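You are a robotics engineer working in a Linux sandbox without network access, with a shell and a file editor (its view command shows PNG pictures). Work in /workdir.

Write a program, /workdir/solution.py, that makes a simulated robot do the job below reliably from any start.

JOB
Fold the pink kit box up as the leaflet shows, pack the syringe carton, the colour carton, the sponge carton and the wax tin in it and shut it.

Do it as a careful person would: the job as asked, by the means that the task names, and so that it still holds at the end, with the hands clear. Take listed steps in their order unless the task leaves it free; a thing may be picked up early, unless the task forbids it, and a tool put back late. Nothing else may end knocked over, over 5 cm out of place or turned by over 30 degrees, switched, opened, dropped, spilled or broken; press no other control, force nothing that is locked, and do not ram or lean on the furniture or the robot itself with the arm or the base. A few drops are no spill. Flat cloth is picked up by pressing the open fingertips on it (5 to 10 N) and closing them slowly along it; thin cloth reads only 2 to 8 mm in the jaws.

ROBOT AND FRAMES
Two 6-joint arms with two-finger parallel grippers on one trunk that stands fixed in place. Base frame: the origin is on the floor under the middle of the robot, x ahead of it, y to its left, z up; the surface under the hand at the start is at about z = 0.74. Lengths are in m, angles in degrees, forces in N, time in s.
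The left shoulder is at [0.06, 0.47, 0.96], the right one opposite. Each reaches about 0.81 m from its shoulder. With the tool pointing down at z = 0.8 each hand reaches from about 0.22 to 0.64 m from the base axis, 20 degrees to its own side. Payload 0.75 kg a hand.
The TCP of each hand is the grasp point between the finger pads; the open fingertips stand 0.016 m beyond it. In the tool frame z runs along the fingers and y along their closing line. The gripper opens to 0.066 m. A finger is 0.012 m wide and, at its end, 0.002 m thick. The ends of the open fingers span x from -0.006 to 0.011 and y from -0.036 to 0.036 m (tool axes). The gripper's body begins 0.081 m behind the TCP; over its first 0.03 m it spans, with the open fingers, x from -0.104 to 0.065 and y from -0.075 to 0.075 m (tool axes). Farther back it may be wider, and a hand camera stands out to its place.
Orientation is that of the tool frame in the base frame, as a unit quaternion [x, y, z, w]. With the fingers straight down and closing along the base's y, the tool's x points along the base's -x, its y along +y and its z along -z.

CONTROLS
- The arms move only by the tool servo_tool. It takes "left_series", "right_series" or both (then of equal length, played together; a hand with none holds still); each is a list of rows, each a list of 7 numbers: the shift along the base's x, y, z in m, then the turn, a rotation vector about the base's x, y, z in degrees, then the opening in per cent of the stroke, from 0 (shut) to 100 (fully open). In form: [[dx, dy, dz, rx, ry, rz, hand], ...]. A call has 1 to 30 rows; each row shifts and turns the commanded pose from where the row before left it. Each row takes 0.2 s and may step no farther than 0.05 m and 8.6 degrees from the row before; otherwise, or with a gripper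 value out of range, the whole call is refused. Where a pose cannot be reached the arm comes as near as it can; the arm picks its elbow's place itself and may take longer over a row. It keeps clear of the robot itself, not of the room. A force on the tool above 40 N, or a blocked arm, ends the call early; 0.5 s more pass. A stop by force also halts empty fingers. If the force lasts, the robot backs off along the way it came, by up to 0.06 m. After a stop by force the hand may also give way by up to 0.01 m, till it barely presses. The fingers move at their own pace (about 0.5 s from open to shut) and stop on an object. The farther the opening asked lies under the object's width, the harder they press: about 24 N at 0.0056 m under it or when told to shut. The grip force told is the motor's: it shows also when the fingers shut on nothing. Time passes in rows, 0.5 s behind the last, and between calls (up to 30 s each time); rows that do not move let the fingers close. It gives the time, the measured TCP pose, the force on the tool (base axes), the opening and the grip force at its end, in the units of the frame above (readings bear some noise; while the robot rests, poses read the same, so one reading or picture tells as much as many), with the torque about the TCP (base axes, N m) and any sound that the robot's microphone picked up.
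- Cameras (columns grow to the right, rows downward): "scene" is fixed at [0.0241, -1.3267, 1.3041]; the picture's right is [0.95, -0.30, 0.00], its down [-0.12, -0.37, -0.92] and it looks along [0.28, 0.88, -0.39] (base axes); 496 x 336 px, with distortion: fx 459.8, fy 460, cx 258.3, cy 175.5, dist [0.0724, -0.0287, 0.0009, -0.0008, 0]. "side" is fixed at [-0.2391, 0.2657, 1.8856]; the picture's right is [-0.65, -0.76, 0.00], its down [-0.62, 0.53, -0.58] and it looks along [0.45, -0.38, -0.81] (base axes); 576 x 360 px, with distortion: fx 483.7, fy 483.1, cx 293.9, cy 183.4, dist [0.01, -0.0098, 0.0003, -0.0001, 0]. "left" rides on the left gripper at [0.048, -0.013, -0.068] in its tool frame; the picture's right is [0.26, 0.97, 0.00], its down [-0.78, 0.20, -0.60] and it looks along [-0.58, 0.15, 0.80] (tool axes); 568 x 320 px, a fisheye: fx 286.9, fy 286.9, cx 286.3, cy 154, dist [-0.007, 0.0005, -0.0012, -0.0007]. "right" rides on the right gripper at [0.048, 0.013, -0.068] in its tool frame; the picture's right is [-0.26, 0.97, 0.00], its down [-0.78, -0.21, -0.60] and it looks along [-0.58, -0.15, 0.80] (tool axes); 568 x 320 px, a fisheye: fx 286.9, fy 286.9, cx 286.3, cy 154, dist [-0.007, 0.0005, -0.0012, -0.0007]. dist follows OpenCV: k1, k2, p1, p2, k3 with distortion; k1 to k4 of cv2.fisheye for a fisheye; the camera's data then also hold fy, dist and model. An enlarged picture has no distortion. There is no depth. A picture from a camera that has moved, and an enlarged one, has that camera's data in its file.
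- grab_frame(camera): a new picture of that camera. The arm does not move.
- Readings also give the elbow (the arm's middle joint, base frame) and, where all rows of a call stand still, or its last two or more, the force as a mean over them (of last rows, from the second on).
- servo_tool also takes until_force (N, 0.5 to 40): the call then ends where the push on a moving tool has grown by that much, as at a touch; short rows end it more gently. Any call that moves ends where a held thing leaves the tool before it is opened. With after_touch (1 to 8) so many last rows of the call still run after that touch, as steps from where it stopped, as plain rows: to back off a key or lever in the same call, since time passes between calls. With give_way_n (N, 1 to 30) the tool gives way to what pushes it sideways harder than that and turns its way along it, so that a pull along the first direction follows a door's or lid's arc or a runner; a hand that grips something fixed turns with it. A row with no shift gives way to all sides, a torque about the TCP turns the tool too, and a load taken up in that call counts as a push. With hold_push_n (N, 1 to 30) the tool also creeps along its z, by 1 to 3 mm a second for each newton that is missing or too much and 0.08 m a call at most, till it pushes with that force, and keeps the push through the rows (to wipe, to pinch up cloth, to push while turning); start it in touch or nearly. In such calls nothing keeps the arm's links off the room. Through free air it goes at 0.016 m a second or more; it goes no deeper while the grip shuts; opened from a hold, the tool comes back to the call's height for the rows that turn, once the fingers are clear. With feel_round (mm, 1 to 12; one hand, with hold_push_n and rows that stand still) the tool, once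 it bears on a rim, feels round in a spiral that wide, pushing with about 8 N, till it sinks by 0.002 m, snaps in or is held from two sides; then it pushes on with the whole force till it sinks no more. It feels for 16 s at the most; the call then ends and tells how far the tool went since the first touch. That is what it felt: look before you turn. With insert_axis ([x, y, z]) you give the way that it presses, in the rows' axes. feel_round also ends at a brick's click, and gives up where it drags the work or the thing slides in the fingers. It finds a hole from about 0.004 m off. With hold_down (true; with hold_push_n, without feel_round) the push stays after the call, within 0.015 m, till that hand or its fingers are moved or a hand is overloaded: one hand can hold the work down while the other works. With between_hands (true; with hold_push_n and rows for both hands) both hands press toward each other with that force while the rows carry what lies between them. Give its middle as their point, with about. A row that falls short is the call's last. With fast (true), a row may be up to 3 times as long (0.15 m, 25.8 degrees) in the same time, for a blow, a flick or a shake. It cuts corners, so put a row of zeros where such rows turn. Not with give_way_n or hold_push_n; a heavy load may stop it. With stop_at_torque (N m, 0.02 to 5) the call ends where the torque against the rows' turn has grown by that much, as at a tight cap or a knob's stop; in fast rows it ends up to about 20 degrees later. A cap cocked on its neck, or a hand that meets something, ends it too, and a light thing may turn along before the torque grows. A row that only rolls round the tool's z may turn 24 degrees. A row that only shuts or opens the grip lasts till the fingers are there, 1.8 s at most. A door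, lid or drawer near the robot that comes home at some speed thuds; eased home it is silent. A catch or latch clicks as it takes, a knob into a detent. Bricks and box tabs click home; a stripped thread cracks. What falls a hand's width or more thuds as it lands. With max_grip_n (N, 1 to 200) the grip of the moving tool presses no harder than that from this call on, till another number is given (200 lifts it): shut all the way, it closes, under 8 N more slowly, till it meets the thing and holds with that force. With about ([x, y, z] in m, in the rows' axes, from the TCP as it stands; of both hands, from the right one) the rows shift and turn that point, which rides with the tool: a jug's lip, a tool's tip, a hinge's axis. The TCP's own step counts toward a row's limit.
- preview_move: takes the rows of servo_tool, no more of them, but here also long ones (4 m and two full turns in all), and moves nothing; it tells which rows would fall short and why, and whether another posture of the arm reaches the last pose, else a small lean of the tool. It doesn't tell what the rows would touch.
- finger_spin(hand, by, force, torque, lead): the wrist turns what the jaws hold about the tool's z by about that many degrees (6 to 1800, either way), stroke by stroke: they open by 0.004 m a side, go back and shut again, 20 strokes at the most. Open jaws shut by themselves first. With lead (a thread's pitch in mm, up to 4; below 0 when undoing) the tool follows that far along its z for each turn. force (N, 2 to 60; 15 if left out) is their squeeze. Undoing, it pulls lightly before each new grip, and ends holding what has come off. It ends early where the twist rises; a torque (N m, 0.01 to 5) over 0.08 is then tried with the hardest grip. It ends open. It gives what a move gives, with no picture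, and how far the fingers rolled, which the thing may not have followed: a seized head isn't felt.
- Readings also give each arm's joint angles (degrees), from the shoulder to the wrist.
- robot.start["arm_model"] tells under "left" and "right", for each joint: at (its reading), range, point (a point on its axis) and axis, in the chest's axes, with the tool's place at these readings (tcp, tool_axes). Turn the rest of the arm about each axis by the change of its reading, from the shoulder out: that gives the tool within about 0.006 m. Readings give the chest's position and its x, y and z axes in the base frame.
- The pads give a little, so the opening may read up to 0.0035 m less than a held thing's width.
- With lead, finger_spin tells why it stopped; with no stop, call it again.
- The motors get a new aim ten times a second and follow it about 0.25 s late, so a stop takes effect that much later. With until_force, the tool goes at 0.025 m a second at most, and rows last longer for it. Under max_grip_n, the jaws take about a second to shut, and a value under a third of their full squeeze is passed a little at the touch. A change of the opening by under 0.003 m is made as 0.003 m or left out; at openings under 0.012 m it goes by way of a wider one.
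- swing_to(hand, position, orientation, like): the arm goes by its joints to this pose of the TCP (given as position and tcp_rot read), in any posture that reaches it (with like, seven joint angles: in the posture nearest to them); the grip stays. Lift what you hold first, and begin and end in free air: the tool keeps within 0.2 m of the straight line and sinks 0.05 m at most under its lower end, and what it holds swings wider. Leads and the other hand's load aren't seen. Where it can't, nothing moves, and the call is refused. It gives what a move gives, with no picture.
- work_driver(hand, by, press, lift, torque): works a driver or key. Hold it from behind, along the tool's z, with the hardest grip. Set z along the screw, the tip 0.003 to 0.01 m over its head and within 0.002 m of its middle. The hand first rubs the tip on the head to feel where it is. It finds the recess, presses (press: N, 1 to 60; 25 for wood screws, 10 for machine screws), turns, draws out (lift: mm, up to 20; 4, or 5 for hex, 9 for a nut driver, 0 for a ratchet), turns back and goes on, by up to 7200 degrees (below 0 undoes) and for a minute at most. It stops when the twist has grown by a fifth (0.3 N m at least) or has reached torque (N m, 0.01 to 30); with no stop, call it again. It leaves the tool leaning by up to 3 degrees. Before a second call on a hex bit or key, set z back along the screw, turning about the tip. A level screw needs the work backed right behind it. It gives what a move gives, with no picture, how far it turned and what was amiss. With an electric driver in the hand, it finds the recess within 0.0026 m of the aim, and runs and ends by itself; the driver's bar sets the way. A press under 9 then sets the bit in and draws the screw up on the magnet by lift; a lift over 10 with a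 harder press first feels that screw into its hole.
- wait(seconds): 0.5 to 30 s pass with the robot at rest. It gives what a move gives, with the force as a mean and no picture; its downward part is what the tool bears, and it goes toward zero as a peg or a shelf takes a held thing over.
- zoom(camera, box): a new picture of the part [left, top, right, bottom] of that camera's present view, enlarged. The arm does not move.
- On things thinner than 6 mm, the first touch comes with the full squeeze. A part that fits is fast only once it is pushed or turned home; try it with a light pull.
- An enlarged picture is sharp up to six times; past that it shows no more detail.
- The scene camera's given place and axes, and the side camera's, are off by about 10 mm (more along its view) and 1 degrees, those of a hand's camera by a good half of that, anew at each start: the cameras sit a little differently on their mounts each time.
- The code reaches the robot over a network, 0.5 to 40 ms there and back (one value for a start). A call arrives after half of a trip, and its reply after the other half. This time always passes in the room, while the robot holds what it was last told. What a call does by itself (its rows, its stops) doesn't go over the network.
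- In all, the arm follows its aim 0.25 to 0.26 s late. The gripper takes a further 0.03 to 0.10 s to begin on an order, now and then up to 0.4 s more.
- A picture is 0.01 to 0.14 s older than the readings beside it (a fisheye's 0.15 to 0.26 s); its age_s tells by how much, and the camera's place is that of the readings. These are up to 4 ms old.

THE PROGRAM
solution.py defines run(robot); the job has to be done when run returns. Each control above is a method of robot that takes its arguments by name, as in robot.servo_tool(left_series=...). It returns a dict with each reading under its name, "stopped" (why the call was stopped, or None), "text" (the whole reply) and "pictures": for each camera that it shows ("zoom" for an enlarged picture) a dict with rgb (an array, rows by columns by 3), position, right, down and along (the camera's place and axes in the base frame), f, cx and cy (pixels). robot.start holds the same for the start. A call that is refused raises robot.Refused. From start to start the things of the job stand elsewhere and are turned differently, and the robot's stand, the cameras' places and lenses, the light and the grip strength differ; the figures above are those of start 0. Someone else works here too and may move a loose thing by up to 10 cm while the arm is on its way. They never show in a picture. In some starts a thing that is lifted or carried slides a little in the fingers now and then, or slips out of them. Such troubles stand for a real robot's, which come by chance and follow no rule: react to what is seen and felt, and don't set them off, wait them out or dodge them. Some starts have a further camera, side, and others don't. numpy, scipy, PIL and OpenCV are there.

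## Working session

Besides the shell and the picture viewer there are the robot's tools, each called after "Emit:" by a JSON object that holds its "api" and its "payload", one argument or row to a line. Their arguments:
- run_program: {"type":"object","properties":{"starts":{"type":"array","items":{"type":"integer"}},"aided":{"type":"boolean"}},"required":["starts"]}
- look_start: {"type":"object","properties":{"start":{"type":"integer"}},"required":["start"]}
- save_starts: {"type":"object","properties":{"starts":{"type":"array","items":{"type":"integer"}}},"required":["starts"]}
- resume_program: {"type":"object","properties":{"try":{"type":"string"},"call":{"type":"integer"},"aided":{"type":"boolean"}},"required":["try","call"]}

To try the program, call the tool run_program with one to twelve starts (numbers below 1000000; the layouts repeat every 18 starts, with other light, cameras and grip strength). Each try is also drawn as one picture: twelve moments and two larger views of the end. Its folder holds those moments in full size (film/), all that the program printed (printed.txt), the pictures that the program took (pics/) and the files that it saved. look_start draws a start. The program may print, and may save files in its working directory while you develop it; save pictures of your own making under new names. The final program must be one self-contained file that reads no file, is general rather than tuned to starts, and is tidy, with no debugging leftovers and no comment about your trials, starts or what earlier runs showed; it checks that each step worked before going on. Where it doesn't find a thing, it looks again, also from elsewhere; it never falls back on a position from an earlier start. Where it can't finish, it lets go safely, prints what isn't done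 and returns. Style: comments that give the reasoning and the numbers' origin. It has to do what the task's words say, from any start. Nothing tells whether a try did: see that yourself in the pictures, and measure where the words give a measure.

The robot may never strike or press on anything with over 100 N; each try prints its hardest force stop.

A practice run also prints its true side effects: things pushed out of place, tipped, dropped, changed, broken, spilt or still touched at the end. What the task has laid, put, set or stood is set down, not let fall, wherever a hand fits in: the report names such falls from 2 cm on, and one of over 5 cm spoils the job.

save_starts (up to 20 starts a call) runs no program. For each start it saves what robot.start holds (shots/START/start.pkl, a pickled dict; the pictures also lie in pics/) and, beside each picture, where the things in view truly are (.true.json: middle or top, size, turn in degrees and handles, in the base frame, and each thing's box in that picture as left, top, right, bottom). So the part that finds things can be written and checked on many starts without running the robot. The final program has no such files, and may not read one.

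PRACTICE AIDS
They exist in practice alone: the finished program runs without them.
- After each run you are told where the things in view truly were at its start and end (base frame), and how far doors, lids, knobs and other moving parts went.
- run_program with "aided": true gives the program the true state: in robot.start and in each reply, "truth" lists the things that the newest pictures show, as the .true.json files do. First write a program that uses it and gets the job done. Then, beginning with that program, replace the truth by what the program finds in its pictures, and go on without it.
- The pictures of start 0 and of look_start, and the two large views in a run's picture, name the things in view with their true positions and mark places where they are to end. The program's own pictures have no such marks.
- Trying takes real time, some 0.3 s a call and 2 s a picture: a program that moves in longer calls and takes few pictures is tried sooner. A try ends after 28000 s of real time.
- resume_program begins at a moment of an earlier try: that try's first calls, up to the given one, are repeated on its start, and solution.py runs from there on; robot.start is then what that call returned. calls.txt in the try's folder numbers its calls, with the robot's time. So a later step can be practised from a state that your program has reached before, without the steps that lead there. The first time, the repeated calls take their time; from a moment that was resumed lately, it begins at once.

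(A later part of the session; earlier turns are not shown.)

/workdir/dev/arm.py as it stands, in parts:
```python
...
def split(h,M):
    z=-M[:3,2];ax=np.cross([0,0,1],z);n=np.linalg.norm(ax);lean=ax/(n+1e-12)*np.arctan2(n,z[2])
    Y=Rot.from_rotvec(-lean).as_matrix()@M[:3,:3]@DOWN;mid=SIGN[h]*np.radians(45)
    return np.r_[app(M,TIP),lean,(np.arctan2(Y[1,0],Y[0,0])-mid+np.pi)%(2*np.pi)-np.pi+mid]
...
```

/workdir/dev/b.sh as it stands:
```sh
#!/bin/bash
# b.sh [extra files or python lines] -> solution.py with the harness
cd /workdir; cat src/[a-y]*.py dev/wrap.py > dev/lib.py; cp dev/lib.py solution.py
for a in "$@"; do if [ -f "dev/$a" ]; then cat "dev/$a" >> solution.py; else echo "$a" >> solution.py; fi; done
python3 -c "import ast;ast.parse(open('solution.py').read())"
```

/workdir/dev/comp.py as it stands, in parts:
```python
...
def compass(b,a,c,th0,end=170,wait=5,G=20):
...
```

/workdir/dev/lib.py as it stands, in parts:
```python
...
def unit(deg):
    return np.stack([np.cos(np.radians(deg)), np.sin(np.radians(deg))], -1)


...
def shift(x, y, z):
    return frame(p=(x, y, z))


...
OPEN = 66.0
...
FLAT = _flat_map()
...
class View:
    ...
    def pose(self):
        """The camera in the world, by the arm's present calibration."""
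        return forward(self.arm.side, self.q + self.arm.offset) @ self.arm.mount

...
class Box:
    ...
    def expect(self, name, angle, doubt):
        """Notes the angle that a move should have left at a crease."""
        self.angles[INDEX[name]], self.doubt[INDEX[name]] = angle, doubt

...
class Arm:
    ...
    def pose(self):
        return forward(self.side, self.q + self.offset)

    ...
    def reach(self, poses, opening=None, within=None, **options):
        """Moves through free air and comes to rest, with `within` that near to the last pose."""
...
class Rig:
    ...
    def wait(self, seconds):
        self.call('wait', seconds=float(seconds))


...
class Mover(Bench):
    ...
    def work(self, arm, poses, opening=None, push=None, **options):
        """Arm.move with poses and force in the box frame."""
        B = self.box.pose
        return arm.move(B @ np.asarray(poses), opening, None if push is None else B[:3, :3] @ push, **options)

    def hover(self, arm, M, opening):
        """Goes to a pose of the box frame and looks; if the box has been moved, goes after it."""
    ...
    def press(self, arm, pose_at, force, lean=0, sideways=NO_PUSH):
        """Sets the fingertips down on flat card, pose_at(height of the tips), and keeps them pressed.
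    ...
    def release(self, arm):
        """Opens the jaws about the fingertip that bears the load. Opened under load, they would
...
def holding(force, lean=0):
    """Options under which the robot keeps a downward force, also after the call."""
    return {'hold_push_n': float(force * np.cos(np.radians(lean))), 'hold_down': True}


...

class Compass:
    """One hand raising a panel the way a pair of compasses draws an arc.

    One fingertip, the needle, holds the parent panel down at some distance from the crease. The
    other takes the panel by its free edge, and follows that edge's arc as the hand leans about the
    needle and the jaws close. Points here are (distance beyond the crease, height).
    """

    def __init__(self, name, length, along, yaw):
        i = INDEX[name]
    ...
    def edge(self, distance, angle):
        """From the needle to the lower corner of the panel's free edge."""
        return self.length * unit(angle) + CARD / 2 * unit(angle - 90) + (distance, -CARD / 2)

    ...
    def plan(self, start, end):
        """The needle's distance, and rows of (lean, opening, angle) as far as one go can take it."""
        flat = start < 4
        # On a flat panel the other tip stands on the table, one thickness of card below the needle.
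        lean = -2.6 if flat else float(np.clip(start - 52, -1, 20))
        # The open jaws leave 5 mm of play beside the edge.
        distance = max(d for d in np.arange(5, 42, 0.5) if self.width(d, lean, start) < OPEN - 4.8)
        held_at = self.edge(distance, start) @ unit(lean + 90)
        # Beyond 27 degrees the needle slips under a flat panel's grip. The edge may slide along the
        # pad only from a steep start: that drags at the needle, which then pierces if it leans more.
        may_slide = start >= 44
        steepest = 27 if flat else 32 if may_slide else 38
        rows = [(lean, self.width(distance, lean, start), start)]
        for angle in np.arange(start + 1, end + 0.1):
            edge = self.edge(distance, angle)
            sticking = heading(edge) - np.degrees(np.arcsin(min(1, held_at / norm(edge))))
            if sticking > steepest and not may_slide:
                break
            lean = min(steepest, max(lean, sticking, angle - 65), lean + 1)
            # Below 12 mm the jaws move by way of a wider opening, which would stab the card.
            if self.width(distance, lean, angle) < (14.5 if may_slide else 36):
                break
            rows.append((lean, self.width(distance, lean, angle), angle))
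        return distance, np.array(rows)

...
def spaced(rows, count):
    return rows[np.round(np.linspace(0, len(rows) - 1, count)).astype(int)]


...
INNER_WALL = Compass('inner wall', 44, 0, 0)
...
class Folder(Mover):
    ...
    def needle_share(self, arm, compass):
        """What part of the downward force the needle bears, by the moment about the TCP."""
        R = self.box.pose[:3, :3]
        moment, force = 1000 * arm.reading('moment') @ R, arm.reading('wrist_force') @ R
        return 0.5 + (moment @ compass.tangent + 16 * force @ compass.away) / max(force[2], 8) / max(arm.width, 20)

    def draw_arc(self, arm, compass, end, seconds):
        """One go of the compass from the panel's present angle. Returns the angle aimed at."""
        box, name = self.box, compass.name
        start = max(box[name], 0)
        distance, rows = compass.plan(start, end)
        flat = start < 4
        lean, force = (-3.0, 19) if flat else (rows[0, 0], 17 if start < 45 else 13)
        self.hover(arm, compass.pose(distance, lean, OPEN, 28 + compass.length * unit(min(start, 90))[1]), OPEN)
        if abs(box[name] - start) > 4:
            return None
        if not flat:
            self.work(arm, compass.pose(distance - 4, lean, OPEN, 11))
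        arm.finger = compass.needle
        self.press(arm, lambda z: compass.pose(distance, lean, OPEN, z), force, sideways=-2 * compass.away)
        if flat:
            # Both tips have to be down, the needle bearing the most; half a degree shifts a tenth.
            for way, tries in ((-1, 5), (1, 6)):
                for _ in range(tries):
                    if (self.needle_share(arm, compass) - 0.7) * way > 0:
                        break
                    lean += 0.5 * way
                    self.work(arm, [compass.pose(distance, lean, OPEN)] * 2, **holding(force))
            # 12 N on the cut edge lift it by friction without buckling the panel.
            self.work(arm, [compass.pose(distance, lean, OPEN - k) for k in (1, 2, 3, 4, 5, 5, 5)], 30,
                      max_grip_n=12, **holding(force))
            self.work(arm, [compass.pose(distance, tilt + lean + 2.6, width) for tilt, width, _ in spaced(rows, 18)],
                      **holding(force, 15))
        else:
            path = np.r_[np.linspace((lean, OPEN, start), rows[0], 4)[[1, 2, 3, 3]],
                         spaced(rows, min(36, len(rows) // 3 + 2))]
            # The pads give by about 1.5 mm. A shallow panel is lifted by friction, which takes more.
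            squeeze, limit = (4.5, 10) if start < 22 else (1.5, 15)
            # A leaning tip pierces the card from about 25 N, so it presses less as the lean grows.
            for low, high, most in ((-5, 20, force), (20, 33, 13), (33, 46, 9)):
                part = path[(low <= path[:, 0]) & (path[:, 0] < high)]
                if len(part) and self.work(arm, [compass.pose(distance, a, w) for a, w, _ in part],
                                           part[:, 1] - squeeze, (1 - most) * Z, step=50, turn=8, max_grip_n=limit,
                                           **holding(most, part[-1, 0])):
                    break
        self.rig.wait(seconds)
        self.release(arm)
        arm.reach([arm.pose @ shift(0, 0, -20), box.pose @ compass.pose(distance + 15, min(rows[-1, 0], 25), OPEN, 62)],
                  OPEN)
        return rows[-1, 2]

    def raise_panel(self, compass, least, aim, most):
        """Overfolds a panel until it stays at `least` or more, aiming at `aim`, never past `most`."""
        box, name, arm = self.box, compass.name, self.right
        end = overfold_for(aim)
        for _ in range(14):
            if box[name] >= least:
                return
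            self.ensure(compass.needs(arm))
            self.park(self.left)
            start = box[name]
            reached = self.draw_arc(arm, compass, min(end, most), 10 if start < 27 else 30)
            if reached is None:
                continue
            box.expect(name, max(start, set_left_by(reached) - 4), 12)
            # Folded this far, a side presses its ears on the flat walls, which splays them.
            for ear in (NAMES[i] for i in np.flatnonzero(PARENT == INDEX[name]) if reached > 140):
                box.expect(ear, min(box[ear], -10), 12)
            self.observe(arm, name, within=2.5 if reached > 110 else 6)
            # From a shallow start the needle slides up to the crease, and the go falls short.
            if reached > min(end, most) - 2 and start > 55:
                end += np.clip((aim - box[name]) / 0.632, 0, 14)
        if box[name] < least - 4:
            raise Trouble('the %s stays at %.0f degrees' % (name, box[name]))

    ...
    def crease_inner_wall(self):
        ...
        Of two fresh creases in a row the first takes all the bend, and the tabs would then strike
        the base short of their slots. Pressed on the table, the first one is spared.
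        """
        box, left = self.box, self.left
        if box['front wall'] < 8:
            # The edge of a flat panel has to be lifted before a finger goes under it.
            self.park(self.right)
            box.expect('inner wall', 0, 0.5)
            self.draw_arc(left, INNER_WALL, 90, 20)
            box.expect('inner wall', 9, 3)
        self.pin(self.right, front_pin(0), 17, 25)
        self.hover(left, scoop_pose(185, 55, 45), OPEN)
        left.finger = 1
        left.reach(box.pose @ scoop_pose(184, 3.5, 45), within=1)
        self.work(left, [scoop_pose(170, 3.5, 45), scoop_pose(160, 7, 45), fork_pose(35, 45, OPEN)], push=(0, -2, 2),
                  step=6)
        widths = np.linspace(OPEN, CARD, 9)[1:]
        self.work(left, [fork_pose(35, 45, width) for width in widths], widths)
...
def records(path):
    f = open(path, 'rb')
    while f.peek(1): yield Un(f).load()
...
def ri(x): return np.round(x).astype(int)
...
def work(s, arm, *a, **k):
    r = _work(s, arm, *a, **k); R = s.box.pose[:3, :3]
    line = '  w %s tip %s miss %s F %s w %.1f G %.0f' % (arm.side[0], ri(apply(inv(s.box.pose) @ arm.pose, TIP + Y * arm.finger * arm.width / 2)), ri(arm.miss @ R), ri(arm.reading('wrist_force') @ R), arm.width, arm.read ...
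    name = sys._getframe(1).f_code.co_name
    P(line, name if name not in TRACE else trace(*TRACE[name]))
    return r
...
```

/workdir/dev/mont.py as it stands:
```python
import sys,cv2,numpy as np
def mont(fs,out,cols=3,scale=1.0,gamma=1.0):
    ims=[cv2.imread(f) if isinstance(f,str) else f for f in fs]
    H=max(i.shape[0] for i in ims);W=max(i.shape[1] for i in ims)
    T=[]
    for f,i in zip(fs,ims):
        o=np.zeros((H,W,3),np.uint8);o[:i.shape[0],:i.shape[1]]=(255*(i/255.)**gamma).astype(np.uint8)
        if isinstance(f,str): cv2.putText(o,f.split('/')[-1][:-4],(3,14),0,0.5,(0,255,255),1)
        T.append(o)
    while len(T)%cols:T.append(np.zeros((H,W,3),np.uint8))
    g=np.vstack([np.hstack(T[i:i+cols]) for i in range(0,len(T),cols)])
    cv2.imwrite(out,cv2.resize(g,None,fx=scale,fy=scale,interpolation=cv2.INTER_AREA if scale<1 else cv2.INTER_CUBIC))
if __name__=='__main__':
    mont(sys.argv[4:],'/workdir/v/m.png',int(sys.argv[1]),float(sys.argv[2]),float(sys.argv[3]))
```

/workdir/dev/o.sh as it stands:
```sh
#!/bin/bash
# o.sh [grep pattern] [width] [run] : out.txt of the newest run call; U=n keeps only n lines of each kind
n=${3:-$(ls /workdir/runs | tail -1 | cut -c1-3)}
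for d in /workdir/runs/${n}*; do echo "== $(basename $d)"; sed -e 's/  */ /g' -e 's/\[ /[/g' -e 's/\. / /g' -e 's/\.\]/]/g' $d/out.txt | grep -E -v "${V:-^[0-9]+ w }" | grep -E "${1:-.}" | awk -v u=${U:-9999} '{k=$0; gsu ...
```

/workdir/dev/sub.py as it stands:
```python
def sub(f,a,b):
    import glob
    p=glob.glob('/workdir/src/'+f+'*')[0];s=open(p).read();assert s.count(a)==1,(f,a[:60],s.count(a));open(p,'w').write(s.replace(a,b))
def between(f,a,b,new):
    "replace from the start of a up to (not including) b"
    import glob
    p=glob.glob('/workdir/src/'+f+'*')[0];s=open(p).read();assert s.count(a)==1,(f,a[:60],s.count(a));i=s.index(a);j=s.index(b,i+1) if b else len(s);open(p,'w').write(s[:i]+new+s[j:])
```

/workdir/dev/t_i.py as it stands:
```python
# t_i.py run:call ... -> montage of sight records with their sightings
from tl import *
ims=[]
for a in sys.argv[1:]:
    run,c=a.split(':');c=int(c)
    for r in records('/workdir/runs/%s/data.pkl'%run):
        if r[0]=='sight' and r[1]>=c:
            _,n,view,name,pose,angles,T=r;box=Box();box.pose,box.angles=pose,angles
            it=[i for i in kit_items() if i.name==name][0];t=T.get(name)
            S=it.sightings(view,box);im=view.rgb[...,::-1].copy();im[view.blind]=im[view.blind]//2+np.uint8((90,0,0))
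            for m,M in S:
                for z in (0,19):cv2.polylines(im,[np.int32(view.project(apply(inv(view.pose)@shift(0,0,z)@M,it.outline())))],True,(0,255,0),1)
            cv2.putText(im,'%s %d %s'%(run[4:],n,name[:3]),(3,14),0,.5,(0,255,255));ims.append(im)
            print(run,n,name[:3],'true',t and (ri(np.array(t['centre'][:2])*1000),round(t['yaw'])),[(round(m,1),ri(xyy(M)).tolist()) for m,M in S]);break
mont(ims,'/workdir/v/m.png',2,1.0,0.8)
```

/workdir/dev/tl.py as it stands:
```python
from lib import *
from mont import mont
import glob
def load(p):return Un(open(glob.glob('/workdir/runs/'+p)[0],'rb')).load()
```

```bash
cd /workdir/dev; cat > /tmp/e.py <<'E'
from sub import *
sub('h_',"""        flat = start < 4
        # On a flat panel""","""        flat = start < FLAT
        # On a flat panel""")
sub('h_',"""class Compass:
""","""FLAT = 15  # below this angle the cameras cannot tell a panel from one that lies on the table


class Compass:
""")
between('h_','''    def draw_arc(self''','''    def raise_panel''','''    def draw_arc(self, arm, compass, end, seconds):
        """One go of the compass from the panel's present angle. Returns the angle reached."""
        box, name = self.box, compass.name
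        start = max(box[name], 0)
        distance, rows = compass.plan(start, end)
        lean, force = (-3.0, 20) if start < FLAT else (rows[0, 0], 17 if start < 45 else 13)
        self.hover(arm, compass.pose(distance, lean, OPEN, 28 + compass.length * unit(min(start, 90))[1]), OPEN)
        if abs(box[name] - start) > 4:
            return None
        if start >= FLAT:
            self.work(arm, compass.pose(distance - 4, lean, OPEN, 11))
        arm.finger = compass.needle
        self.press(arm, lambda z: compass.pose(distance, lean, OPEN, z), force,
                   sideways=-(4 if start < FLAT else 2) * compass.away)
        reached = (self.lift_edge if start < FLAT else self.push_edge)(arm, compass, distance, rows, lean, force)
        self.rig.wait(seconds)
        self.release(arm)
        leave = box.pose @ compass.pose(distance + 15, min(rows[-1, 0], 25), OPEN, 62)
        arm.reach([arm.pose @ shift(0, 0, -20), leave], OPEN)
        return reached

    def lift_edge(self, arm, compass, distance, rows, lean, force):
        """Lifts a flat panel by the friction on its cut edge."""
        def stand():
            # The robot presses no deeper while the jaws shut, so the force must settle beforehand.
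            self.work(arm, [compass.pose(distance, lean, OPEN - 2)] * 5, **holding(force))

        # Both tips have to be down, the needle bearing the most; that changes within half a degree.
        stand()
        for way, tries in ((-1, 5), (1, 6)):
            for _ in range(tries):
                if (self.needle_share(arm, compass) - 0.7) * way > 0:
                    break
                lean += 0.5 * way
                stand()
        self.work(arm, [compass.pose(distance, lean, OPEN - k) for k in (2, 3, 4, 5, 5, 5, 5)], 30,
                  max_grip_n=14, **holding(force))
        # Friction barely matches the crease at 15 to 30 degrees; pauses there let the crease give.
        reached = 0
        for part in np.split(spaced(rows, 18), (6, 9, 12)):
            self.work(arm, [compass.pose(distance, tilt + lean + 2.6, width) for tilt, width, _ in part],
                      **holding(force, 15))
            if arm.width < 35:
                break
            reached = part[-1, 2]
            self.rig.wait(12)
        return reached

    def push_edge(self, arm, compass, distance, rows, lean, force):
        """Takes a raised panel farther."""
        start = rows[0, 2]
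        path = np.r_[np.linspace((lean, OPEN, start), rows[0], 4)[[1, 2, 3, 3]],
                     spaced(rows, min(36, len(rows) // 3 + 2))]
        # The pads give by about 1.5 mm. A shallow panel is lifted by friction, which takes more.
        squeeze, limit = (4.5, 10) if start < 22 else (1.5, 15)
        # A leaning tip pierces the card from about 25 N, so it presses less as the lean grows.
        for low, high, most in ((-5, 20, force), (20, 33, 13), (33, 46, 9)):
            part = path[(low <= path[:, 0]) & (path[:, 0] < high)]
            poses = [compass.pose(distance, tilt, width) for tilt, width, _ in part]
            if poses and self.work(arm, poses, part[:, 1] - squeeze, (1 - most) * Z, step=50, turn=8,
                                   max_grip_n=limit, **holding(most, part[-1, 0])):
                break
        return rows[-1, 2]

''')
sub('h_',"self.draw_arc(left, INNER_WALL, 90, 20)\n            box.expect('inner wall', 9, 3)","self.draw_arc(left, INNER_WALL, 90, 1)\n            box.expect('inner wall', 12, 4)")
E
PYTHONPATH=.:$PYTHONPATH python3 /tmp/e.py; ./b.sh LAST=6 "RESUME='/workdir/runs/077_start29/s6.pkl'"
```

```text
(no output)
```

Emit:
{"api": "resume_program", "payload": {
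  "try": "077_start29",
  "call": 655,
  "aided": true
}}

```text
start 29: the program ran to its end; ended at 1702 s after 3 calls; force stops 0; side effects: none; picture: runs/082_start29/film.png
truly, at the start (base frame, m): pink kit box middle [0.423, -0.326, 0.741], turned -170.0 degrees; syringe carton middle [0.595, -0.037, 0.749], turned 103.0 degrees; pink kit box inside top [0.423, -0.328, 0.743], turned -170.0 degrees; colour carton middle [0.301, 0.006, 0.749], turned 42.0 degrees; sponge carton middle [0.461, 0.106, 0.749], turned -52.0 degrees; wax tin middle [0.418, -0.091, 0.749], turned -168.0 degrees; pink kit box inner wall middle [0.396, -0.175, 0.741], turned to 0.0 degrees (shut 90.0, open 0.0); pink kit box wall top middle [0.401, -0.201, 0.741], turned to -0.0 degrees (shut 90.0, open 0.0); pink kit box right front ear middle [0.292, -0.245, 0.741], turned to -0.0 degrees (shut 90.0, open 0.0); pink kit box back wall middle [0.44, -0.425, 0.741], turned to -0.0 degrees (shut 90.0, open 0.0); pink kit box front wall middle [0.405, -0.227, 0.741], turned to -0.0 degrees (shut 90.0, open 0.0); pink kit box right back ear middle [0.327, -0.444, 0.741], turned to 0.0 degrees (shut 90.0, open 0.0); pink kit box right side middle [0.309, -0.346, 0.741], turned to 0.0 degrees (shut 90.0, open 0.0); pink kit box lid middle [0.457, -0.518, 0.741], turned to 0.0 degrees (shut 90.0, open 0.0); pink kit box right lid wing middle [0.354, -0.54, 0.741], turned to 0.0 degrees (shut 90.0, open 0.0); pink kit box left back ear middle [0.553, -0.404, 0.741], turned to 0.0 degrees (shut 90.0, open 0.0)
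truly, at the end (base frame, m): pink kit box middle [0.392, -0.021, 0.741], turned 180.0 degrees; syringe carton middle [0.632, 0.257, 0.749], turned 177.0 degrees; pink kit box inside top [0.392, -0.022, 0.743], turned 180.0 degrees; colour carton middle [0.289, 0.219, 0.749], turned 0.0 degrees; sponge carton middle [0.488, 0.236, 0.749], turned -155.0 degrees; wax tin middle [0.585, 0.159, 0.749], turned -137.0 degrees; pink kit box left lid wing middle [0.497, -0.219, 0.742], turned to 0.3 degrees (shut 90.0, open 0.0); pink kit box lid middle [0.392, -0.216, 0.741], turned to 0.0 degrees (shut 90.0, open 0.0); pink kit box left back ear middle [0.457, -0.093, 0.765], turned to 92.0 degrees (shut 90.0, open 0.0); pink kit box lid flap middle [0.392, -0.306, 0.742], turned to 0.0 degrees (shut 90.0, open 0.0); pink kit box back wall middle [0.392, -0.121, 0.741], turned to -0.0 degrees (shut 90.0, open 0.0); pink kit box right lid wing middle [0.287, -0.219, 0.742], turned to 0.1 degrees (shut 90.0, open 0.0); pink kit box left side middle [0.484, -0.021, 0.765], turned to 90.0 degrees (shut 90.0, open 0.0); pink kit box right back ear middle [0.327, -0.093, 0.765], turned to 91.0 degrees (shut 90.0, open 0.0); pink kit box right side middle [0.301, -0.02, 0.765], turned to 90.2 degrees (shut 90.0, open 0.0); pink kit box left front ear middle [0.455, 0.053, 0.765], turned to 89.6 degrees (shut 90.0, open 0.0)
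truly, parts that move: pink kit box inner wall turns from 90 (shut) to 0 (open) degrees: 0 at the start, 0 to 90.8 on the way, 90.8 at the end; pink kit box wall top turns from 90 (shut) to 0 (open) degrees: -0 at the start, -0 to 88.3 on the way, 88.3 at the end; pink kit box right front ear turns from 90 (shut) to 0 (open) degrees: -0 at the start, -0 to -0 on the way, -0 at the end; pink kit box back wall turns from 90 (shut) to 0 (open) degrees: -0 at the start, -0 to -0 on the way, -0 at the end; pink kit box front wall turns from 90 (shut) to 0 (open) degrees: -0 at the start, -0 to 89.4 on the way, 89.4 at the end; pink kit box right back ear turns from 90 (shut) to 0 (open) degrees: 0 at the start, 0 to 91 on the way, 91 at the end; pink kit box right side turns from 90 (shut) to 0 (open) degrees: 0 at the start, 0 to 90.2 on the way, 90.2 at the end; pink kit box lid turns from 90 (shut) to 0 (open) degrees: 0 at the start, 0 to 0 on the way, 0 at the end
```

```bash
cd /workdir/dev; V='press$|push_edge$' ./o.sh . 90 | sed -e 's/err \[[^]]*\]//' -e 's/w r tip//' -e 's/see r ok [0-9/.]* \[[^]]*\]//'
```

```text
== 082_start29
655 STEP 6 fold_wings t=1694 cpu=0
658 EXC x[6:], inv(C)[:3, 3])
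 ~~~~~~~~~~^^^^^^^^^^^^^^^^^^^^^^^^^^^^^^^
 File "solution.py", line 282, in pink_edges
 keep = first_hit(F, eye, place[i]) > 1 - 4 / distance[i, 0]
 ~~~~~~~~~^^^^^^^^^^^^^^^^^^
 File "solution.py", line 247, in first_hit
 met = (t > 0) & (panel_at(e + d * t[..., None]) == np.arange(len(F))[:, None])
 ~~~~~~~~^^^^^^^^^^^^^^^^^^^^^^
 File "solution.py", line 208, in panel_at
 i = np.clip(np.round((P[..., :2] + (160, 330)) * 4), 0, np.array(FLAT.shape) - 1).astype(
 ^^^^^^^^^^
AttributeError: 'int' object has no attribute 'shape'
```

```bash
cd /workdir/dev; sed -i 's/\bFLAT\b/LYING/g' ../src/h_fold.py; cat >> b.sh <<'E'
cat src/[a-y]*.py | python3 -c "
import ast,sys,collections,builtins
t=ast.parse(sys.stdin.read());n=[]
for s in t.body:
    if isinstance(s,(ast.FunctionDef,ast.ClassDef)):n.append(s.name)
    elif isinstance(s,ast.Assign):n+=[x.id for g in s.targets for x in ast.walk(g) if isinstance(x,ast.Name) and isinstance(x.ctx,ast.Store)]
    elif isinstance(s,(ast.Import,ast.ImportFrom)):n+=[a.asname or a.name for a in s.names]
d=[k for k,c in collections.Counter(n).items() if c>1]
if d:print('DUPLICATE',d)
st={x.id for x in ast.walk(t) if isinstance(x,ast.Name) and not isinstance(x.ctx,ast.Load)}|{x.arg for x in ast.walk(t) if isinstance(x,ast.arg)}|{x.name for x in ast.walk(t) if isinstance(x,(ast.FunctionDef,ast.ExceptHandler))}
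u={x.id for x in ast.walk(t) if isinstance(x,ast.Name)}-st-set(n)-set(dir(builtins))
if u:print('UNDEFINED',u)
"
E
./b.sh LAST=6 "RESUME='/workdir/runs/077_start29/s6.pkl'"
```

```text
(no output)
```

Emit:
{"api": "resume_program", "payload": {
  "try": "077_start29",
  "call": 655,
  "aided": true
}}

```text
start 29: the program ran to its end; ended at 2558 s after 275 calls; force stops 0; side effects: none; picture: runs/083_start29/film.png
truly, at the start (base frame, m): pink kit box middle [0.423, -0.326, 0.741], turned -170.0 degrees; syringe carton middle [0.595, -0.037, 0.749], turned 103.0 degrees; pink kit box inside top [0.423, -0.328, 0.743], turned -170.0 degrees; colour carton middle [0.301, 0.006, 0.749], turned 42.0 degrees; sponge carton middle [0.461, 0.106, 0.749], turned -52.0 degrees; wax tin middle [0.418, -0.091, 0.749], turned -168.0 degrees; pink kit box inner wall middle [0.396, -0.175, 0.741], turned to 0.0 degrees (shut 90.0, open 0.0); pink kit box wall top middle [0.401, -0.201, 0.741], turned to -0.0 degrees (shut 90.0, open 0.0); pink kit box right front ear middle [0.292, -0.245, 0.741], turned to -0.0 degrees (shut 90.0, open 0.0); pink kit box back wall middle [0.44, -0.425, 0.741], turned to -0.0 degrees (shut 90.0, open 0.0); pink kit box front wall middle [0.405, -0.227, 0.741], turned to -0.0 degrees (shut 90.0, open 0.0); pink kit box right back ear middle [0.327, -0.444, 0.741], turned to 0.0 degrees (shut 90.0, open 0.0); pink kit box right side middle [0.309, -0.346, 0.741], turned to 0.0 degrees (shut 90.0, open 0.0); pink kit box lid middle [0.457, -0.518, 0.741], turned to 0.0 degrees (shut 90.0, open 0.0); pink kit box right lid wing middle [0.354, -0.54, 0.741], turned to 0.0 degrees (shut 90.0, open 0.0); pink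 kit box left back ear middle [0.553, -0.404, 0.741], turned to 0.0 degrees (shut 90.0, open 0.0)
truly, at the end (base frame, m): pink kit box middle [0.415, 0.072, 0.742], turned -166.0 degrees; syringe carton middle [0.632, 0.257, 0.749], turned 177.0 degrees; pink kit box inside top [0.415, 0.07, 0.743], turned -166.0 degrees; colour carton middle [0.289, 0.219, 0.749], turned 0.0 degrees; sponge carton middle [0.488, 0.236, 0.749], turned -155.0 degrees; wax tin middle [0.585, 0.159, 0.749], turned -137.0 degrees; pink kit box lid flap middle [0.482, -0.196, 0.758], turned to 61.9 degrees (shut 90.0, open 0.0); pink kit box right lid wing middle [0.38, -0.142, 0.759], turned to 94.7 degrees (shut 90.0, open 0.0); pink kit box lid middle [0.462, -0.118, 0.741], turned to 0.0 degrees (shut 90.0, open 0.0); pink kit box left lid wing middle [0.547, -0.1, 0.759], turned to 91.6 degrees (shut 90.0, open 0.0); pink kit box right back ear middle [0.37, -0.015, 0.765], turned to 90.5 degrees (shut 90.0, open 0.0); pink kit box back wall middle [0.439, -0.026, 0.742], turned to -0.0 degrees (shut 90.0, open 0.0); pink kit box left back ear middle [0.496, 0.017, 0.765], turned to 91.9 degrees (shut 90.0, open 0.0); pink kit box wall top middle [0.397, 0.143, 0.789], turned to 87.9 degrees (shut 90.0, open 0.0); pink kit box right side middle [0.326, 0.049, 0.765], turned to 90.1 degrees (shut 90.0, open 0.0); pink kit box right front ear middle [0.337, 0.128, 0.765], turned to 89.6 degrees (shut 90.0, open 0.0)
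truly, parts that move: pink kit box inner wall turns from 90 (shut) to 0 (open) degrees: 0 at the start, 0 to 90.9 on the way, 90.9 at the end; pink kit box wall top turns from 90 (shut) to 0 (open) degrees: -0 at the start, -0 to 88.3 on the way, 87.9 at the end; pink kit box right front ear turns from 90 (shut) to 0 (open) degrees: -0 at the start, -0 to 89.6 on the way, 89.6 at the end; pink kit box back wall turns from 90 (shut) to 0 (open) degrees: -0 at the start, -0.8 to 0.3 on the way, -0 at the end; pink kit box front wall turns from 90 (shut) to 0 (open) degrees: -0 at the start, -0 to 89.4 on the way, 89.4 at the end; pink kit box right back ear turns from 90 (shut) to 0 (open) degrees: 0 at the start, 0 to 91 on the way, 90.5 at the end; pink kit box right side turns from 90 (shut) to 0 (open) degrees: 0 at the start, 0 to 90.2 on the way, 90.1 at the end; pink kit box lid turns from 90 (shut) to 0 (open) degrees: 0 at the start, -0.1 to 0.9 on the way, 0 at the end
```

```bash
cd /workdir/dev; V='press$|push_edge$' ./o.sh . 120 | sed -e 's/err \[[^]]*\]//' -e 's/w r tip//' -e 's/see r ok [0-9/.]* \[[^]]*\]//' -e 's/miss \[[^]]*\]//'
```

```text
== 083_start29
655 STEP 6 fold_wings t=1694 cpu=0
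658  
660  
666  [65 -204 3]  F [5 -1 22] w 65.6 G 0 stand
667  [64 -204 4]  F [0 -2 22] w 65.9 G 0 stand
668  [64 -204 3]  F [0 -1 21] w 65.9 G 0 stand
669  [64 -204 3]  F [5 0 19] w 65.6 G 0 stand
670  [64 -204 3]  F [7 1 18] w 61.8 G 12 lift_edge
671  [64 -204 3]  F [4 0 20] w 61.0 G 12 lift_edge
673  [64 -205 3]  F [4 -1 23] w 60.2 G 12 lift_edge
675  [64 -204 3]  F [3 0 23] w 58.9 G 12 lift_edge
677  [69 -204 3]  F [1 -1 18] w 39.7 G 0 lift_edge
683 draw_arc fw 1 to 46
685   fw=19(15)?11
687   fw=18(15)?10
690   fw=17(15)?8
692   fw=17(15)?7
694   fw=17(15)?6
695  [96 -206 8]  F [-3 -1 1] w 65.9 G 0 draw_arc
707 draw_arc fw 17 to 80
709   fw=39(27)?10
711   fw=35(27)?8
714   fw=31(27)?5
717   fw=30(27)?5
718  [93 -205 13]  F [-1 -1 0] w 65.9 G 0 draw_arc
733 draw_arc fw 30 to 106
735   fw=52(45)?9
737   fw=46(45)
739  
740  [88 -206 12]  F [-1 0 0] w 65.9 G 0 draw_arc
752 draw_arc fw 46 to 161
754   fw=92(92)
754 best_place [390 -20 0] room 27
757 see l FAIL 17/0.42 [363 -11 -10] 
769 carry [392, -23, 0]
772  
777  [-65 -207 3]  F [-3 0 23] w 65.9 G 1 stand
778  [-65 -207 3]  F [-5 -2 20] w 65.1 G 0 stand
779  [-66 -207 3]  F [-4 1 18] w 60.2 G 13 lift_edge
780  [-66 -207 3]  F [-5 -2 23] w 59.7 G 12 lift_edge
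782  [-66 -207 3]  F [-5 -1 22] w 58.9 G 12 lift_edge
784  [-66 -206 3]  F [-6 -3 23] w 57.5 G 12 lift_edge
786  [-68 -206 4]  F [-8 -3 26] w 52.4 G 10 lift_edge
792 draw_arc nw 0 to 45
794   nw=20(19)?4
796  
797  [-100 -204 10]  F [1 0 0] w 65.9 G 0 draw_arc
811 draw_arc nw 20 to 86
813   nw=38(37)
815  
816  [-95 -205 11]  F [1 0 1] w 65.9 G 0 draw_arc
828 draw_arc nw 38 to 110
830   nw=56(55)
832   fbe=93(92)?22
833  [-88 -205 14]  F [2 -1 0] w 65.9 G 0 draw_arc
846 draw_arc nw 56 to 161
848   fbe=93(92)?22 nw=94(95)
850   fbe=93(92)?22
855  [0 -243 3]  F [1 -3 21] w 65.9 G 0 stand
856  [-1 -243 3]  F [2 -4 18] w 65.6 G 0 stand
857  [-1 -243 3]  F [2 -4 18] w 60.8 G 12 lift_edge
858  [0 -243 3]  F [0 -4 23] w 60.2 G 12 lift_edge
860  [-1 -243 3]  F [0 -4 20] w 59.4 G 12 lift_edge
862  [-1 -243 3]  F [-1 -5 22] w 58.1 G 12 lift_edge
864  [0 -249 4]  F [-2 -7 23] w 50.2 G 8 lift_edge
870 draw_arc flap 0 to 47
872   flap=20(17)?10 fbe=93(92)?21
874   flap=18(17)?5 fbe=93(92)?16
876   flap=18(17)?4 fbe=93(92)?16 nbe=91(91)?22
877  [0 -281 11]  F [0 0 0] w 65.6 G 0 draw_arc
890 draw_arc flap 18 to 86
892   flap=41(39)?7 fbe=93(92)?15 nbe=91(91)?22
894   flap=40(39) fbe=92(92)?6 nbe=91(91)?30
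896   fbe=92(92)?6 nbe=91(91)?30
897  [-2 -273 10]  F [-1 1 0] w 65.6 G 0 draw_arc
910 draw_arc flap 40 to 105
912   flap=52(51)?3 fbe=93(92)?4 nbe=91(90)?30
914   fbe=93(92)?4 nbe=91(90)?30
915  [-3 -265 12]  F [0 1 0] w 65.9 G 0 draw_arc
928 draw_arc flap 51 to 105
930   flap=62(62) fbe=94(92)?4 nbe=91(90)?30
930 END t=2558 cpu=20
```

```bash
cd /workdir/dev; cat > /tmp/e.py <<'E'
from sub import *
sub('h_',"""        reached = 0
        for part in np.split(spaced(rows, 18), (6, 9, 12)):
            self.work(arm, [compass.pose(distance, tilt + lean + 2.6, width) for tilt, width, _ in part],
                      **holding(force, 15))""","""        # Later the grip is eased, or it would draw the leaning needle along.
        reached = 0
        for part, grip in zip(np.split(spaced(rows, 18), (6, 9, 12)), (14, 14, 13, 10)):
            self.work(arm, [compass.pose(distance, tilt + lean + 2.6, width) for tilt, width, _ in part],
                      max_grip_n=grip, **holding(force, 15))""")
E
PYTHONPATH=.:$PYTHONPATH python3 /tmp/e.py; ./b.sh; sed -e 's/  */ /g' /workdir/runs/077_start30/out.txt | awk '$1>=940 && $1<=1075' | cut -c1-190; PYTHONPATH=.:$PYTHONPATH python3 t_i.py 077_start30:1028 077_start30:1032 077_start30:1160 077_start28:1140;  sed -e 's/  */ /g' /workdir/runs/077_start28/out.txt | awk '$1>=1080 && $1<=1470' | grep -v -E ' w | see ' | cut -c1-150
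```

```text
942 pick syr l True at [510 193 150] err [ 4.7 -6. 0.1] lean 0 w 29.3 G 8.0
949 see r ok 279/0.72 [378 35 4] err [-1. -4.6 -0.8]
949 watched_pose [378.4 35.3 4.2]
963 bring [ 384 -14 -176]
965 see l ok 291/0.90 [380 35 4] err [ 0.2 -5.3 -0.7]
970 see l ok 149/0.81 [381 35 4] err [ 1.1 -5.1 -0.8]
971 see r ok 321/0.76 [380 36 4] err [ 0.6 -4. -1. ]
971 watched_pose [379.9 36.1 4. ]
980 pick col l False at [367 278 1] err [ 6.3 -5.4 0.6] lean 0 w 58.4 G 0.0
1008 see l ok 142/0.83 [381 35 4] err [ 1.5 -4.9 -0.8]
1009 see r ok 312/0.73 [380 36 4] err [ 0.5 -4.1 -1. ]
1009 watched_pose [379.9 35.9 4. ]
1017 pick col l True at [340 201 3] err [ 4.9 -5.8 -0.1] lean 0 w 41.2 G 6.9
1019 ! servo_tool stopped in row 19 (left hand): the held thing left the tool; the commanded pose is now the measured one
1025 haul LOST
1027 see l ok 280/0.88 [379 35 4] err [-0.1 -5.3 -0.8]
1031 pick col l False at [377 72 100] err [ 3.7 -5.3 -2.8] lean 0 w 65.9 G 0.1
1037 pick col l False at [377 72 100] err [ 3.7 -5.3 -2.8] lean 0 w 65.9 G 0.2
1043 pick col l False at [377 72 100] err [ 3.7 -5.3 -2.8] lean 0 w 65.9 G 0.1
1049 pick col l False at [377 72 100] err [ 3.7 -5.3 -2.8] lean 0 w 65.9 G 0.0
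1055 pick col l False at [377 72 100] err [ 3.7 -5.3 -2.8] lean 0 w 65.9 G 0.1
1061 pick col l False at [377 72 100] err [ 3.7 -5.3 -2.8] lean 0 w 65.9 G 0.1
1067 pick col l False at [378 73 94] err [ 4.6 -4.3 -8.8] lean 0 w 65.9 G 0.0
1069 TROUBLE Trouble('the colour carton could not be put out of the way') stow<make_way<ensure<pack<attempt
1072 see l ok 157/0.82 [381 35 4] err [ 1.3 -5.4 -0.8]
077_start30 1029 col true (array([373,  77]), -77) [(np.float64(14.9), [213, 399, 4]), (np.float64(5.9), [384, 79, 83])]
077_start30 1033 col true (array([373,  77]), -77) [(np.float64(14.9), [213, 407, 170]), (np.float64(6.1), [385, 79, 76])]
077_start30 1161 col true (array([373,  77]), -77) [(np.float64(14.9), [214, 409, 170]), (np.float64(6.1), [385, 79, 76])]
077_start28 1153 syr true (array([422,  34]), 180) [(np.float64(10.9), [428, 16, 0])]
1090 watched_pose [417.7 81. -0.5]
1099 bring [419 100 -90]
1178 TROUBLE Trouble('the syringe carton was not found') find<inspect_box<pack<attempt
1187 watched_pose [417.2 80.6 -0.5]
1201 watched_pose [418.7 82.1 -0.7]
1210 bring [469 90 90]
1285 TROUBLE Trouble('the syringe carton was not found') find<inspect_box<pack<attempt
1296 watched_pose [418.4 81.1 -0.6]
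1313 watched_pose [418. 82.8 -0.5]
1322 bring [369 93 180]
1397 TROUBLE Trouble('the syringe carton was not found') find<inspect_box<pack<attempt
1400 STEP 8 shut_lid t=3497 cpu=137
1469 END t=3665 cpu=140
1470 FINAL fw=89 wt=88 iw=92 bw=87 lid=93 flap=87 fs=90 ffe=90 fbe=91 fw=96 ns=91 nfe=90 nbe=89 nw=95
```

View /workdir/v/m.png

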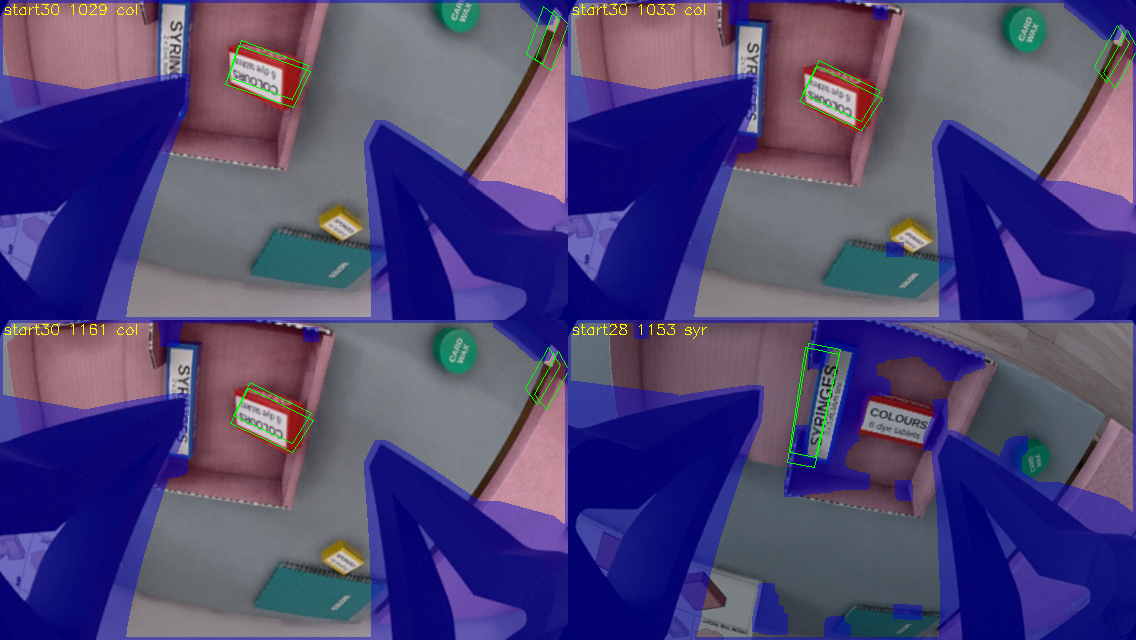

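```bash
cd /workdir; sed -n 1,110p src/c_vision.py; grep -n -A75 "^class Box" src/c_vision.py
```

```text
# ---------------------------------------------------------------------------------------- pictures

class View:
    """A picture of a hand's fisheye camera, with the arm's readings at that moment."""

    def __init__(self, picture, arm):
        self.arm, self.q, self.width = arm, arm.q, arm.width
        self.rgb = picture['rgb']
        self.f = np.array([picture['f'], picture.get('fy', picture['f'])])
        self.centre = np.array([picture['cx'], picture['cy']])
        self.lens = np.r_[picture['dist'][3::-1], 1]
        self.size = np.array(self.rgb.shape[1::-1])
        self.smooth = cv2.GaussianBlur(self.rgb.astype(np.float32), (0, 0), 0.8)
        # Red minus green is high on the card, lit or shaded, and about 0 on all else near it.
        self.pink = self.smooth[..., 0] - self.smooth[..., 1]

    @property
    def pose(self):
        """The camera in the world, by the arm's present calibration."""
        return forward(self.arm.side, self.q + self.arm.offset) @ self.arm.mount

    def project(self, P):
        """Pixels of points given in the camera's frame."""
        r = norm(P[..., :2], axis=-1) + 1e-9
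        angle = np.minimum(np.arctan2(r, P[..., 2]), 1.5)
        return P[..., :2] * (angle * np.polyval(self.lens, angle ** 2) / r)[..., None] * self.f + self.centre

    def rays(self, pixels):
        """Directions of pixels in the world."""
        p = (pixels - self.centre) / self.f
        angle = r = norm(p, axis=-1, keepdims=True) + 1e-9
        for _ in range(5):
            angle = r / np.polyval(self.lens, angle ** 2)
        return np.concatenate([p / r * np.sin(angle), np.cos(angle)], -1) @ self.pose[:3, :3].T

    @cached_property
    def blind(self):
        """The hand's own fingers, by their shape, and whatever else is black and broad."""
        mask = cv2.morphologyEx(np.uint8(self.smooth.max(2) < 50), cv2.MORPH_OPEN, np.ones((7, 7)))
        to_camera = inv(self.arm.mount)
        for s in (-1, 1):
            # Sections of a finger: height above its end, and its extent along the tool's x.
            sections = np.array([[(x, s * (self.width / 2 + y), 16 - h)
                                  for x in xs for y in (0, 2.1 + 0.44 * min(h, 58))]
                                 for h, *xs in ((0, 8.5, -1.35), (40, 17, -16), (52, 28, -20),
                                                (62, 30, -24), (80, 24, -26))])
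            for a, b in zip(sections, sections[1:]):
                for k in (0, 0.25, 0.5, 0.75):
                    piece = self.project(apply(to_camera, np.r_[a + (b - a) * k, a + (b - a) * (k + 0.25)]))
                    cv2.fillConvexPoly(mask, cv2.convexHull(piece.astype(np.int32)), 1)
        mask = cv2.dilate(mask, np.ones((9, 9)))
        mask[:3] = mask[-3:] = mask[:, :3] = mask[:, -3:] = 1
        return mask > 0

    def hidden(self, pixels):
        i = np.clip(np.round(pixels), 0, self.size - 1).astype(int)
        return self.blind[i[..., 1], i[..., 0]]

    def colours_at(self, P):
        """The colours at points of the world (an array of rows), and where they are not seen."""
        pixels = self.project(apply(inv(self.pose), P)).astype(np.float32)
        return cv2.remap(self.smooth, pixels, None, cv2.INTER_LINEAR), self.hidden(pixels)

    def edge_normals(self, C, P, along, across):
        """Pixels and normals of model edges, and how many pixels a shift of 1 mm moves them."""
        pixels = self.project(apply(C, P))
        J = np.stack([self.project(apply(C, P + 0.1 * e)) - pixels for e in (X, Y, Z)], -1) * 10
        normals = np.einsum('nij,nj->ni', J, along)[:, ::-1] * (1, -1)
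        normals /= norm(normals, axis=1, keepdims=True) + 1e-9
        gain = np.einsum('ni,nij->nj', normals, J)
        sense = np.sign((gain * across).sum(1))[:, None]
        return pixels, normals * sense, gain * sense


def find_steps(channel, pixels, normals, reach):
    """Offset (px) and height of the best downward step of a channel along each normal."""
    span = np.ceil(np.max(reach, initial=1)) + 1.5
    k = np.arange(-span, span + 0.1, 0.5)
    at = pixels[:, None] + normals[:, None] * k[:, None]
    profile = map_coordinates(channel, [at[..., 1], at[..., 0]], order=1, mode='nearest')
    fall, k = profile[:, :-4] - profile[:, 4:], k[2:-2]
    near = k / np.reshape(reach, (-1, 1))
    j = (fall * np.exp(-0.5 * near ** 2) * (abs(near) <= 1))[:, 1:-1].argmax(1) + 1
    a, b, c = (fall[np.arange(len(j)), j + d] for d in (-1, 0, 1))
    return k[j] + 0.25 * np.clip((a - c) / np.minimum(a - 2 * b + c, -1e-6), -2, 2), b


def robust_step(A, offsets, weights, x, sigma, scale):
    """Gauss-Newton step of x (prior 0 +- sigma) that explains the offsets, outliers apart."""
    step = np.zeros(len(x))
    for widen in (4, 2, 1, 1):
        w = weights / (1 + ((offsets - A @ step) / (scale * widen)) ** 2)
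        information = A.T @ (A * w[:, None])
        step = np.linalg.solve(information + np.diag(sigma ** -2.0), A.T @ (w * offsets) - x / sigma ** 2)
    return step, information


def remount(mount, x):
    """The camera's pose on the hand if the hand seems moved by x (shifts, turns about the lens)."""
    lens = frame(p=mount[:3, 3])
    return lens @ inv(twist(x)) @ inv(lens) @ mount


def fit_mount(views):
    """The camera's true place on the hand, from the outline of the open fingers in its pictures.

    Returns the pose in the tool frame and the information matrix of that fit.
    """
    view, model = views[0], []
    dark = -np.mean([v.smooth.mean(2) for v in views], 0)
213:class Box:
214-    """What is known of the box: its pose on the table and its creases' angles, with their doubts."""
215-
216-    def __init__(self):
217-        self.pose = None
218-        self.angles = np.zeros(len(NAMES))
219-        self.doubt = np.full(len(NAMES), 0.3)
220-        self.locked = np.zeros(len(NAMES), bool)
221-
222-    def __getitem__(self, name):
223-        return self.angles[INDEX[name]]
224-
225-    def expect(self, name, angle, doubt):
226-        """Notes the angle that a move should have left at a crease."""
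227-        self.angles[INDEX[name]], self.doubt[INDEX[name]] = angle, doubt
228-
229-    def lock_front(self):
230-        """With the tabs in their slots, the front holds itself, its ears and the sides square."""
231-        self.locked = CARRIES[INDEX['front wall']] | [n.endswith(('side', 'front ear')) for n in NAMES]
232-        self.angles[self.locked] = 90
233-
234-    def points(self, name, P):
235-        """Where points of the flat blank's panel are now, in the box frame."""
236-        return apply(panel_frames(self.angles)[INDEX[name]], P)
237-
238-    @property
239-    def corners(self):
240-        """All corners of all panels as they stand, in the box frame."""
241-        return np.concatenate([apply(M, P) for M, P in zip(panel_frames(self.angles), CORNERS)])
242-
243-    @property
244-    def top(self):
245-        return self.corners[:, 2].max() + CARD
246-
247-    def clearance(self, P):
248-        """How far points in the world are from the card that stands up; flat card is no obstacle."""
249-        rim, P = apply(panel_frames(self.angles)[RIM_PANEL], RIM_POINT), apply(inv(self.pose), P)
250-        raised = np.r_[rim[rim[:, 2] > 7, :2], [(1e4, 0)]]
251-        return np.maximum(cKDTree(raised).query(P[..., :2])[0] - CARD, P[..., 2] - self.top)
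252-
253-    def update(self, view):
254-        """Corrects the pose and the angles by a picture. Tells whether the box was made out."""
255-        angles, doubt = self.angles.copy(), np.where(self.locked, 0, np.hypot(self.doubt, 0.3))
256-        loose = doubt > 4
257-        buried = self.locked & ['ear' in name for name in NAMES]
258-        skip = CARRIES[loose].any(0) | buried
259-        # The box may have slid; the height and tilts only take up the camera's small errors.
260-        sigma = np.r_[8, 8, 0.7, 0.25, 0.25, 2.5, np.clip(doubt, 0.3 + 0.02 * abs(angles) * ~self.locked, 4)]
261-        fit = Fit(view, self.pose, angles, sigma, skip)
262-        if fit.share < 0.7:
263-            again = Fit(view, search_box([view], angles, self.pose, 120, 30), angles, sigma, skip)
264-            if again.share > fit.share + 0.1:
265-                fit = again
266-        searched, vague = self.locked.copy(), np.zeros(len(NAMES))
267-        for _ in range(2):
268-            # A panel whose edges are not where they should be is looked for as well.
269-            lost = (CARRIES @ fit.expected > 9) & (CARRIES @ (fit.found - 0.25 * fit.expected) < 0) & ~searched
270-            doubt[lost], sigma[6:][lost] = 16, 4
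271-            angles, unknown = fit.angles.copy(), (loose | lost) & ~searched
272-            if not unknown.any():
273-                break
274-            for i in np.flatnonzero(unknown):
275-                unknown[i], searched[i] = False, True
276-                turns = np.arange(-3 * doubt[i], 3 * doubt[i] + 1, 2)
277-                scores = scan_crease(view, fit.pose, angles, i, self.angles[i] + turns,
278-                                     CARRIES[unknown].any(0) | buried)
279-                scores -= (turns / doubt[i]) ** 2
280-                angles[i] = self.angles[i] + turns[scores.argmax()]
281-                # Seen square on, a panel looks the same over a wide range; a clear peak is 12 wide.
282-                if not (CARRIES[i] & unknown).any():
283-                    vague[i] = max(0, np.ptp(turns[scores > scores.max() - 10]) - 12) / 2
284-            fit = Fit(view, fit.pose, angles, np.r_[2, 2, sigma[2:5], 0.7, sigma[6:]], buried)
285-        self.fit = fit
286-        if fit.share < 0.55:
287-            return False
288-        self.pose = planar(*fit.pose[:2, 3], heading(fit.pose[:, 0]))
```

```bash
cd /workdir/dev; cat > /tmp/t.py <<'E'
from tl import *
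for p in sorted(glob.glob('/workdir/runs/07[5-7]*/data.pkl')):
    st={}
    for r in records(p):
        v=r[2]
        if v.width<60 or len(st.get(v.arm.side,[]))>12: continue
        m=v.smooth.max(2); own=np.zeros(m.shape,np.uint8); sm=v.smooth; v.smooth=sm*0+255; f=v.blind; v.smooth=sm
        f=cv2.erode(np.uint8(f),np.ones((21,21)))>0; f[:30]=0; f[-10:]=0;f[:,:30]=0;f[:,-30:]=0
        pink=(v.pink>25)&~v.blind
        st.setdefault(v.arm.side,[]).append([*np.percentile(m[f],[50,75]),np.median(m[~v.blind]),np.percentile(m[pink],70) if pink.sum()>500 else np.nan])
    print(p.split('/')[-2],*[(k,ri(np.nanmedian(a,0)).tolist()) for k,a in sorted(st.items())])
E
PYTHONPATH=.:$PYTHONPATH python3 /tmp/t.py 2>&1 | cut -c1-120
```

```text
075_start1 ('left', [17, 43, 117, 202]) ('right', [14, 24, 135, 147])
075_start14 ('left', [22, 30, 112, 163]) ('right', [24, 52, 155, 165])
075_start2 ('left', [18, 33, 111, 169]) ('right', [14, 27, 132, 157])
075_start3 ('left', [21, 29, 130, 167]) ('right', [21, 47, 161, 171])
075_start5 ('left', [16, 24, 125, 164]) ('right', [22, 31, 166, 193])
075_start8 ('left', [31, 47, 161, 217]) ('right', [35, 44, 182, 203])
076_start0 ('left', [14, 22, 99, 167]) ('right', [20, 32, 159, 169])
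076_start10 ('left', [19, 37, 122, 210]) ('right', [32, 50, 170, 211])
076_start11 ('left', [30, 43, 147, 201]) ('right', [32, 48, 182, 191])
076_start12 ('right', [10, 29, 126, 148])
076_start13 ('left', [19, 37, 145, 224]) ('right', [20, 51, 165, 193])
076_start16 ('left', [14, 24, 138, 193]) ('right', [17, 59, 166, 182])
076_start6 ('left', [20, 26, 124, 185]) ('right', [22, 34, 142, 158])
076_start7 ('left', [30, 48, 139, 196]) ('right', [35, 71, 158, 170])
077_start18 ('left', [15, 25, 122, 215]) ('right', [17, 31, 175, 205])
077_start25 ('left', [16, 24, 121, 159]) ('right', [26, 48, 178, 202])
077_start28 ('left', [14, 28, 91, 115]) ('right', [25, 50, 149, 177])
077_start29 ('left', [17, 28, 132, 194]) ('right', [17, 48, 139, 149])
077_start30 ('left', [16, 24, 113, 176]) ('right', [22, 38, 147, 169])
077_start31 ('left', [19, 30, 128, 191]) ('right', [28, 47, 165, 186])
```

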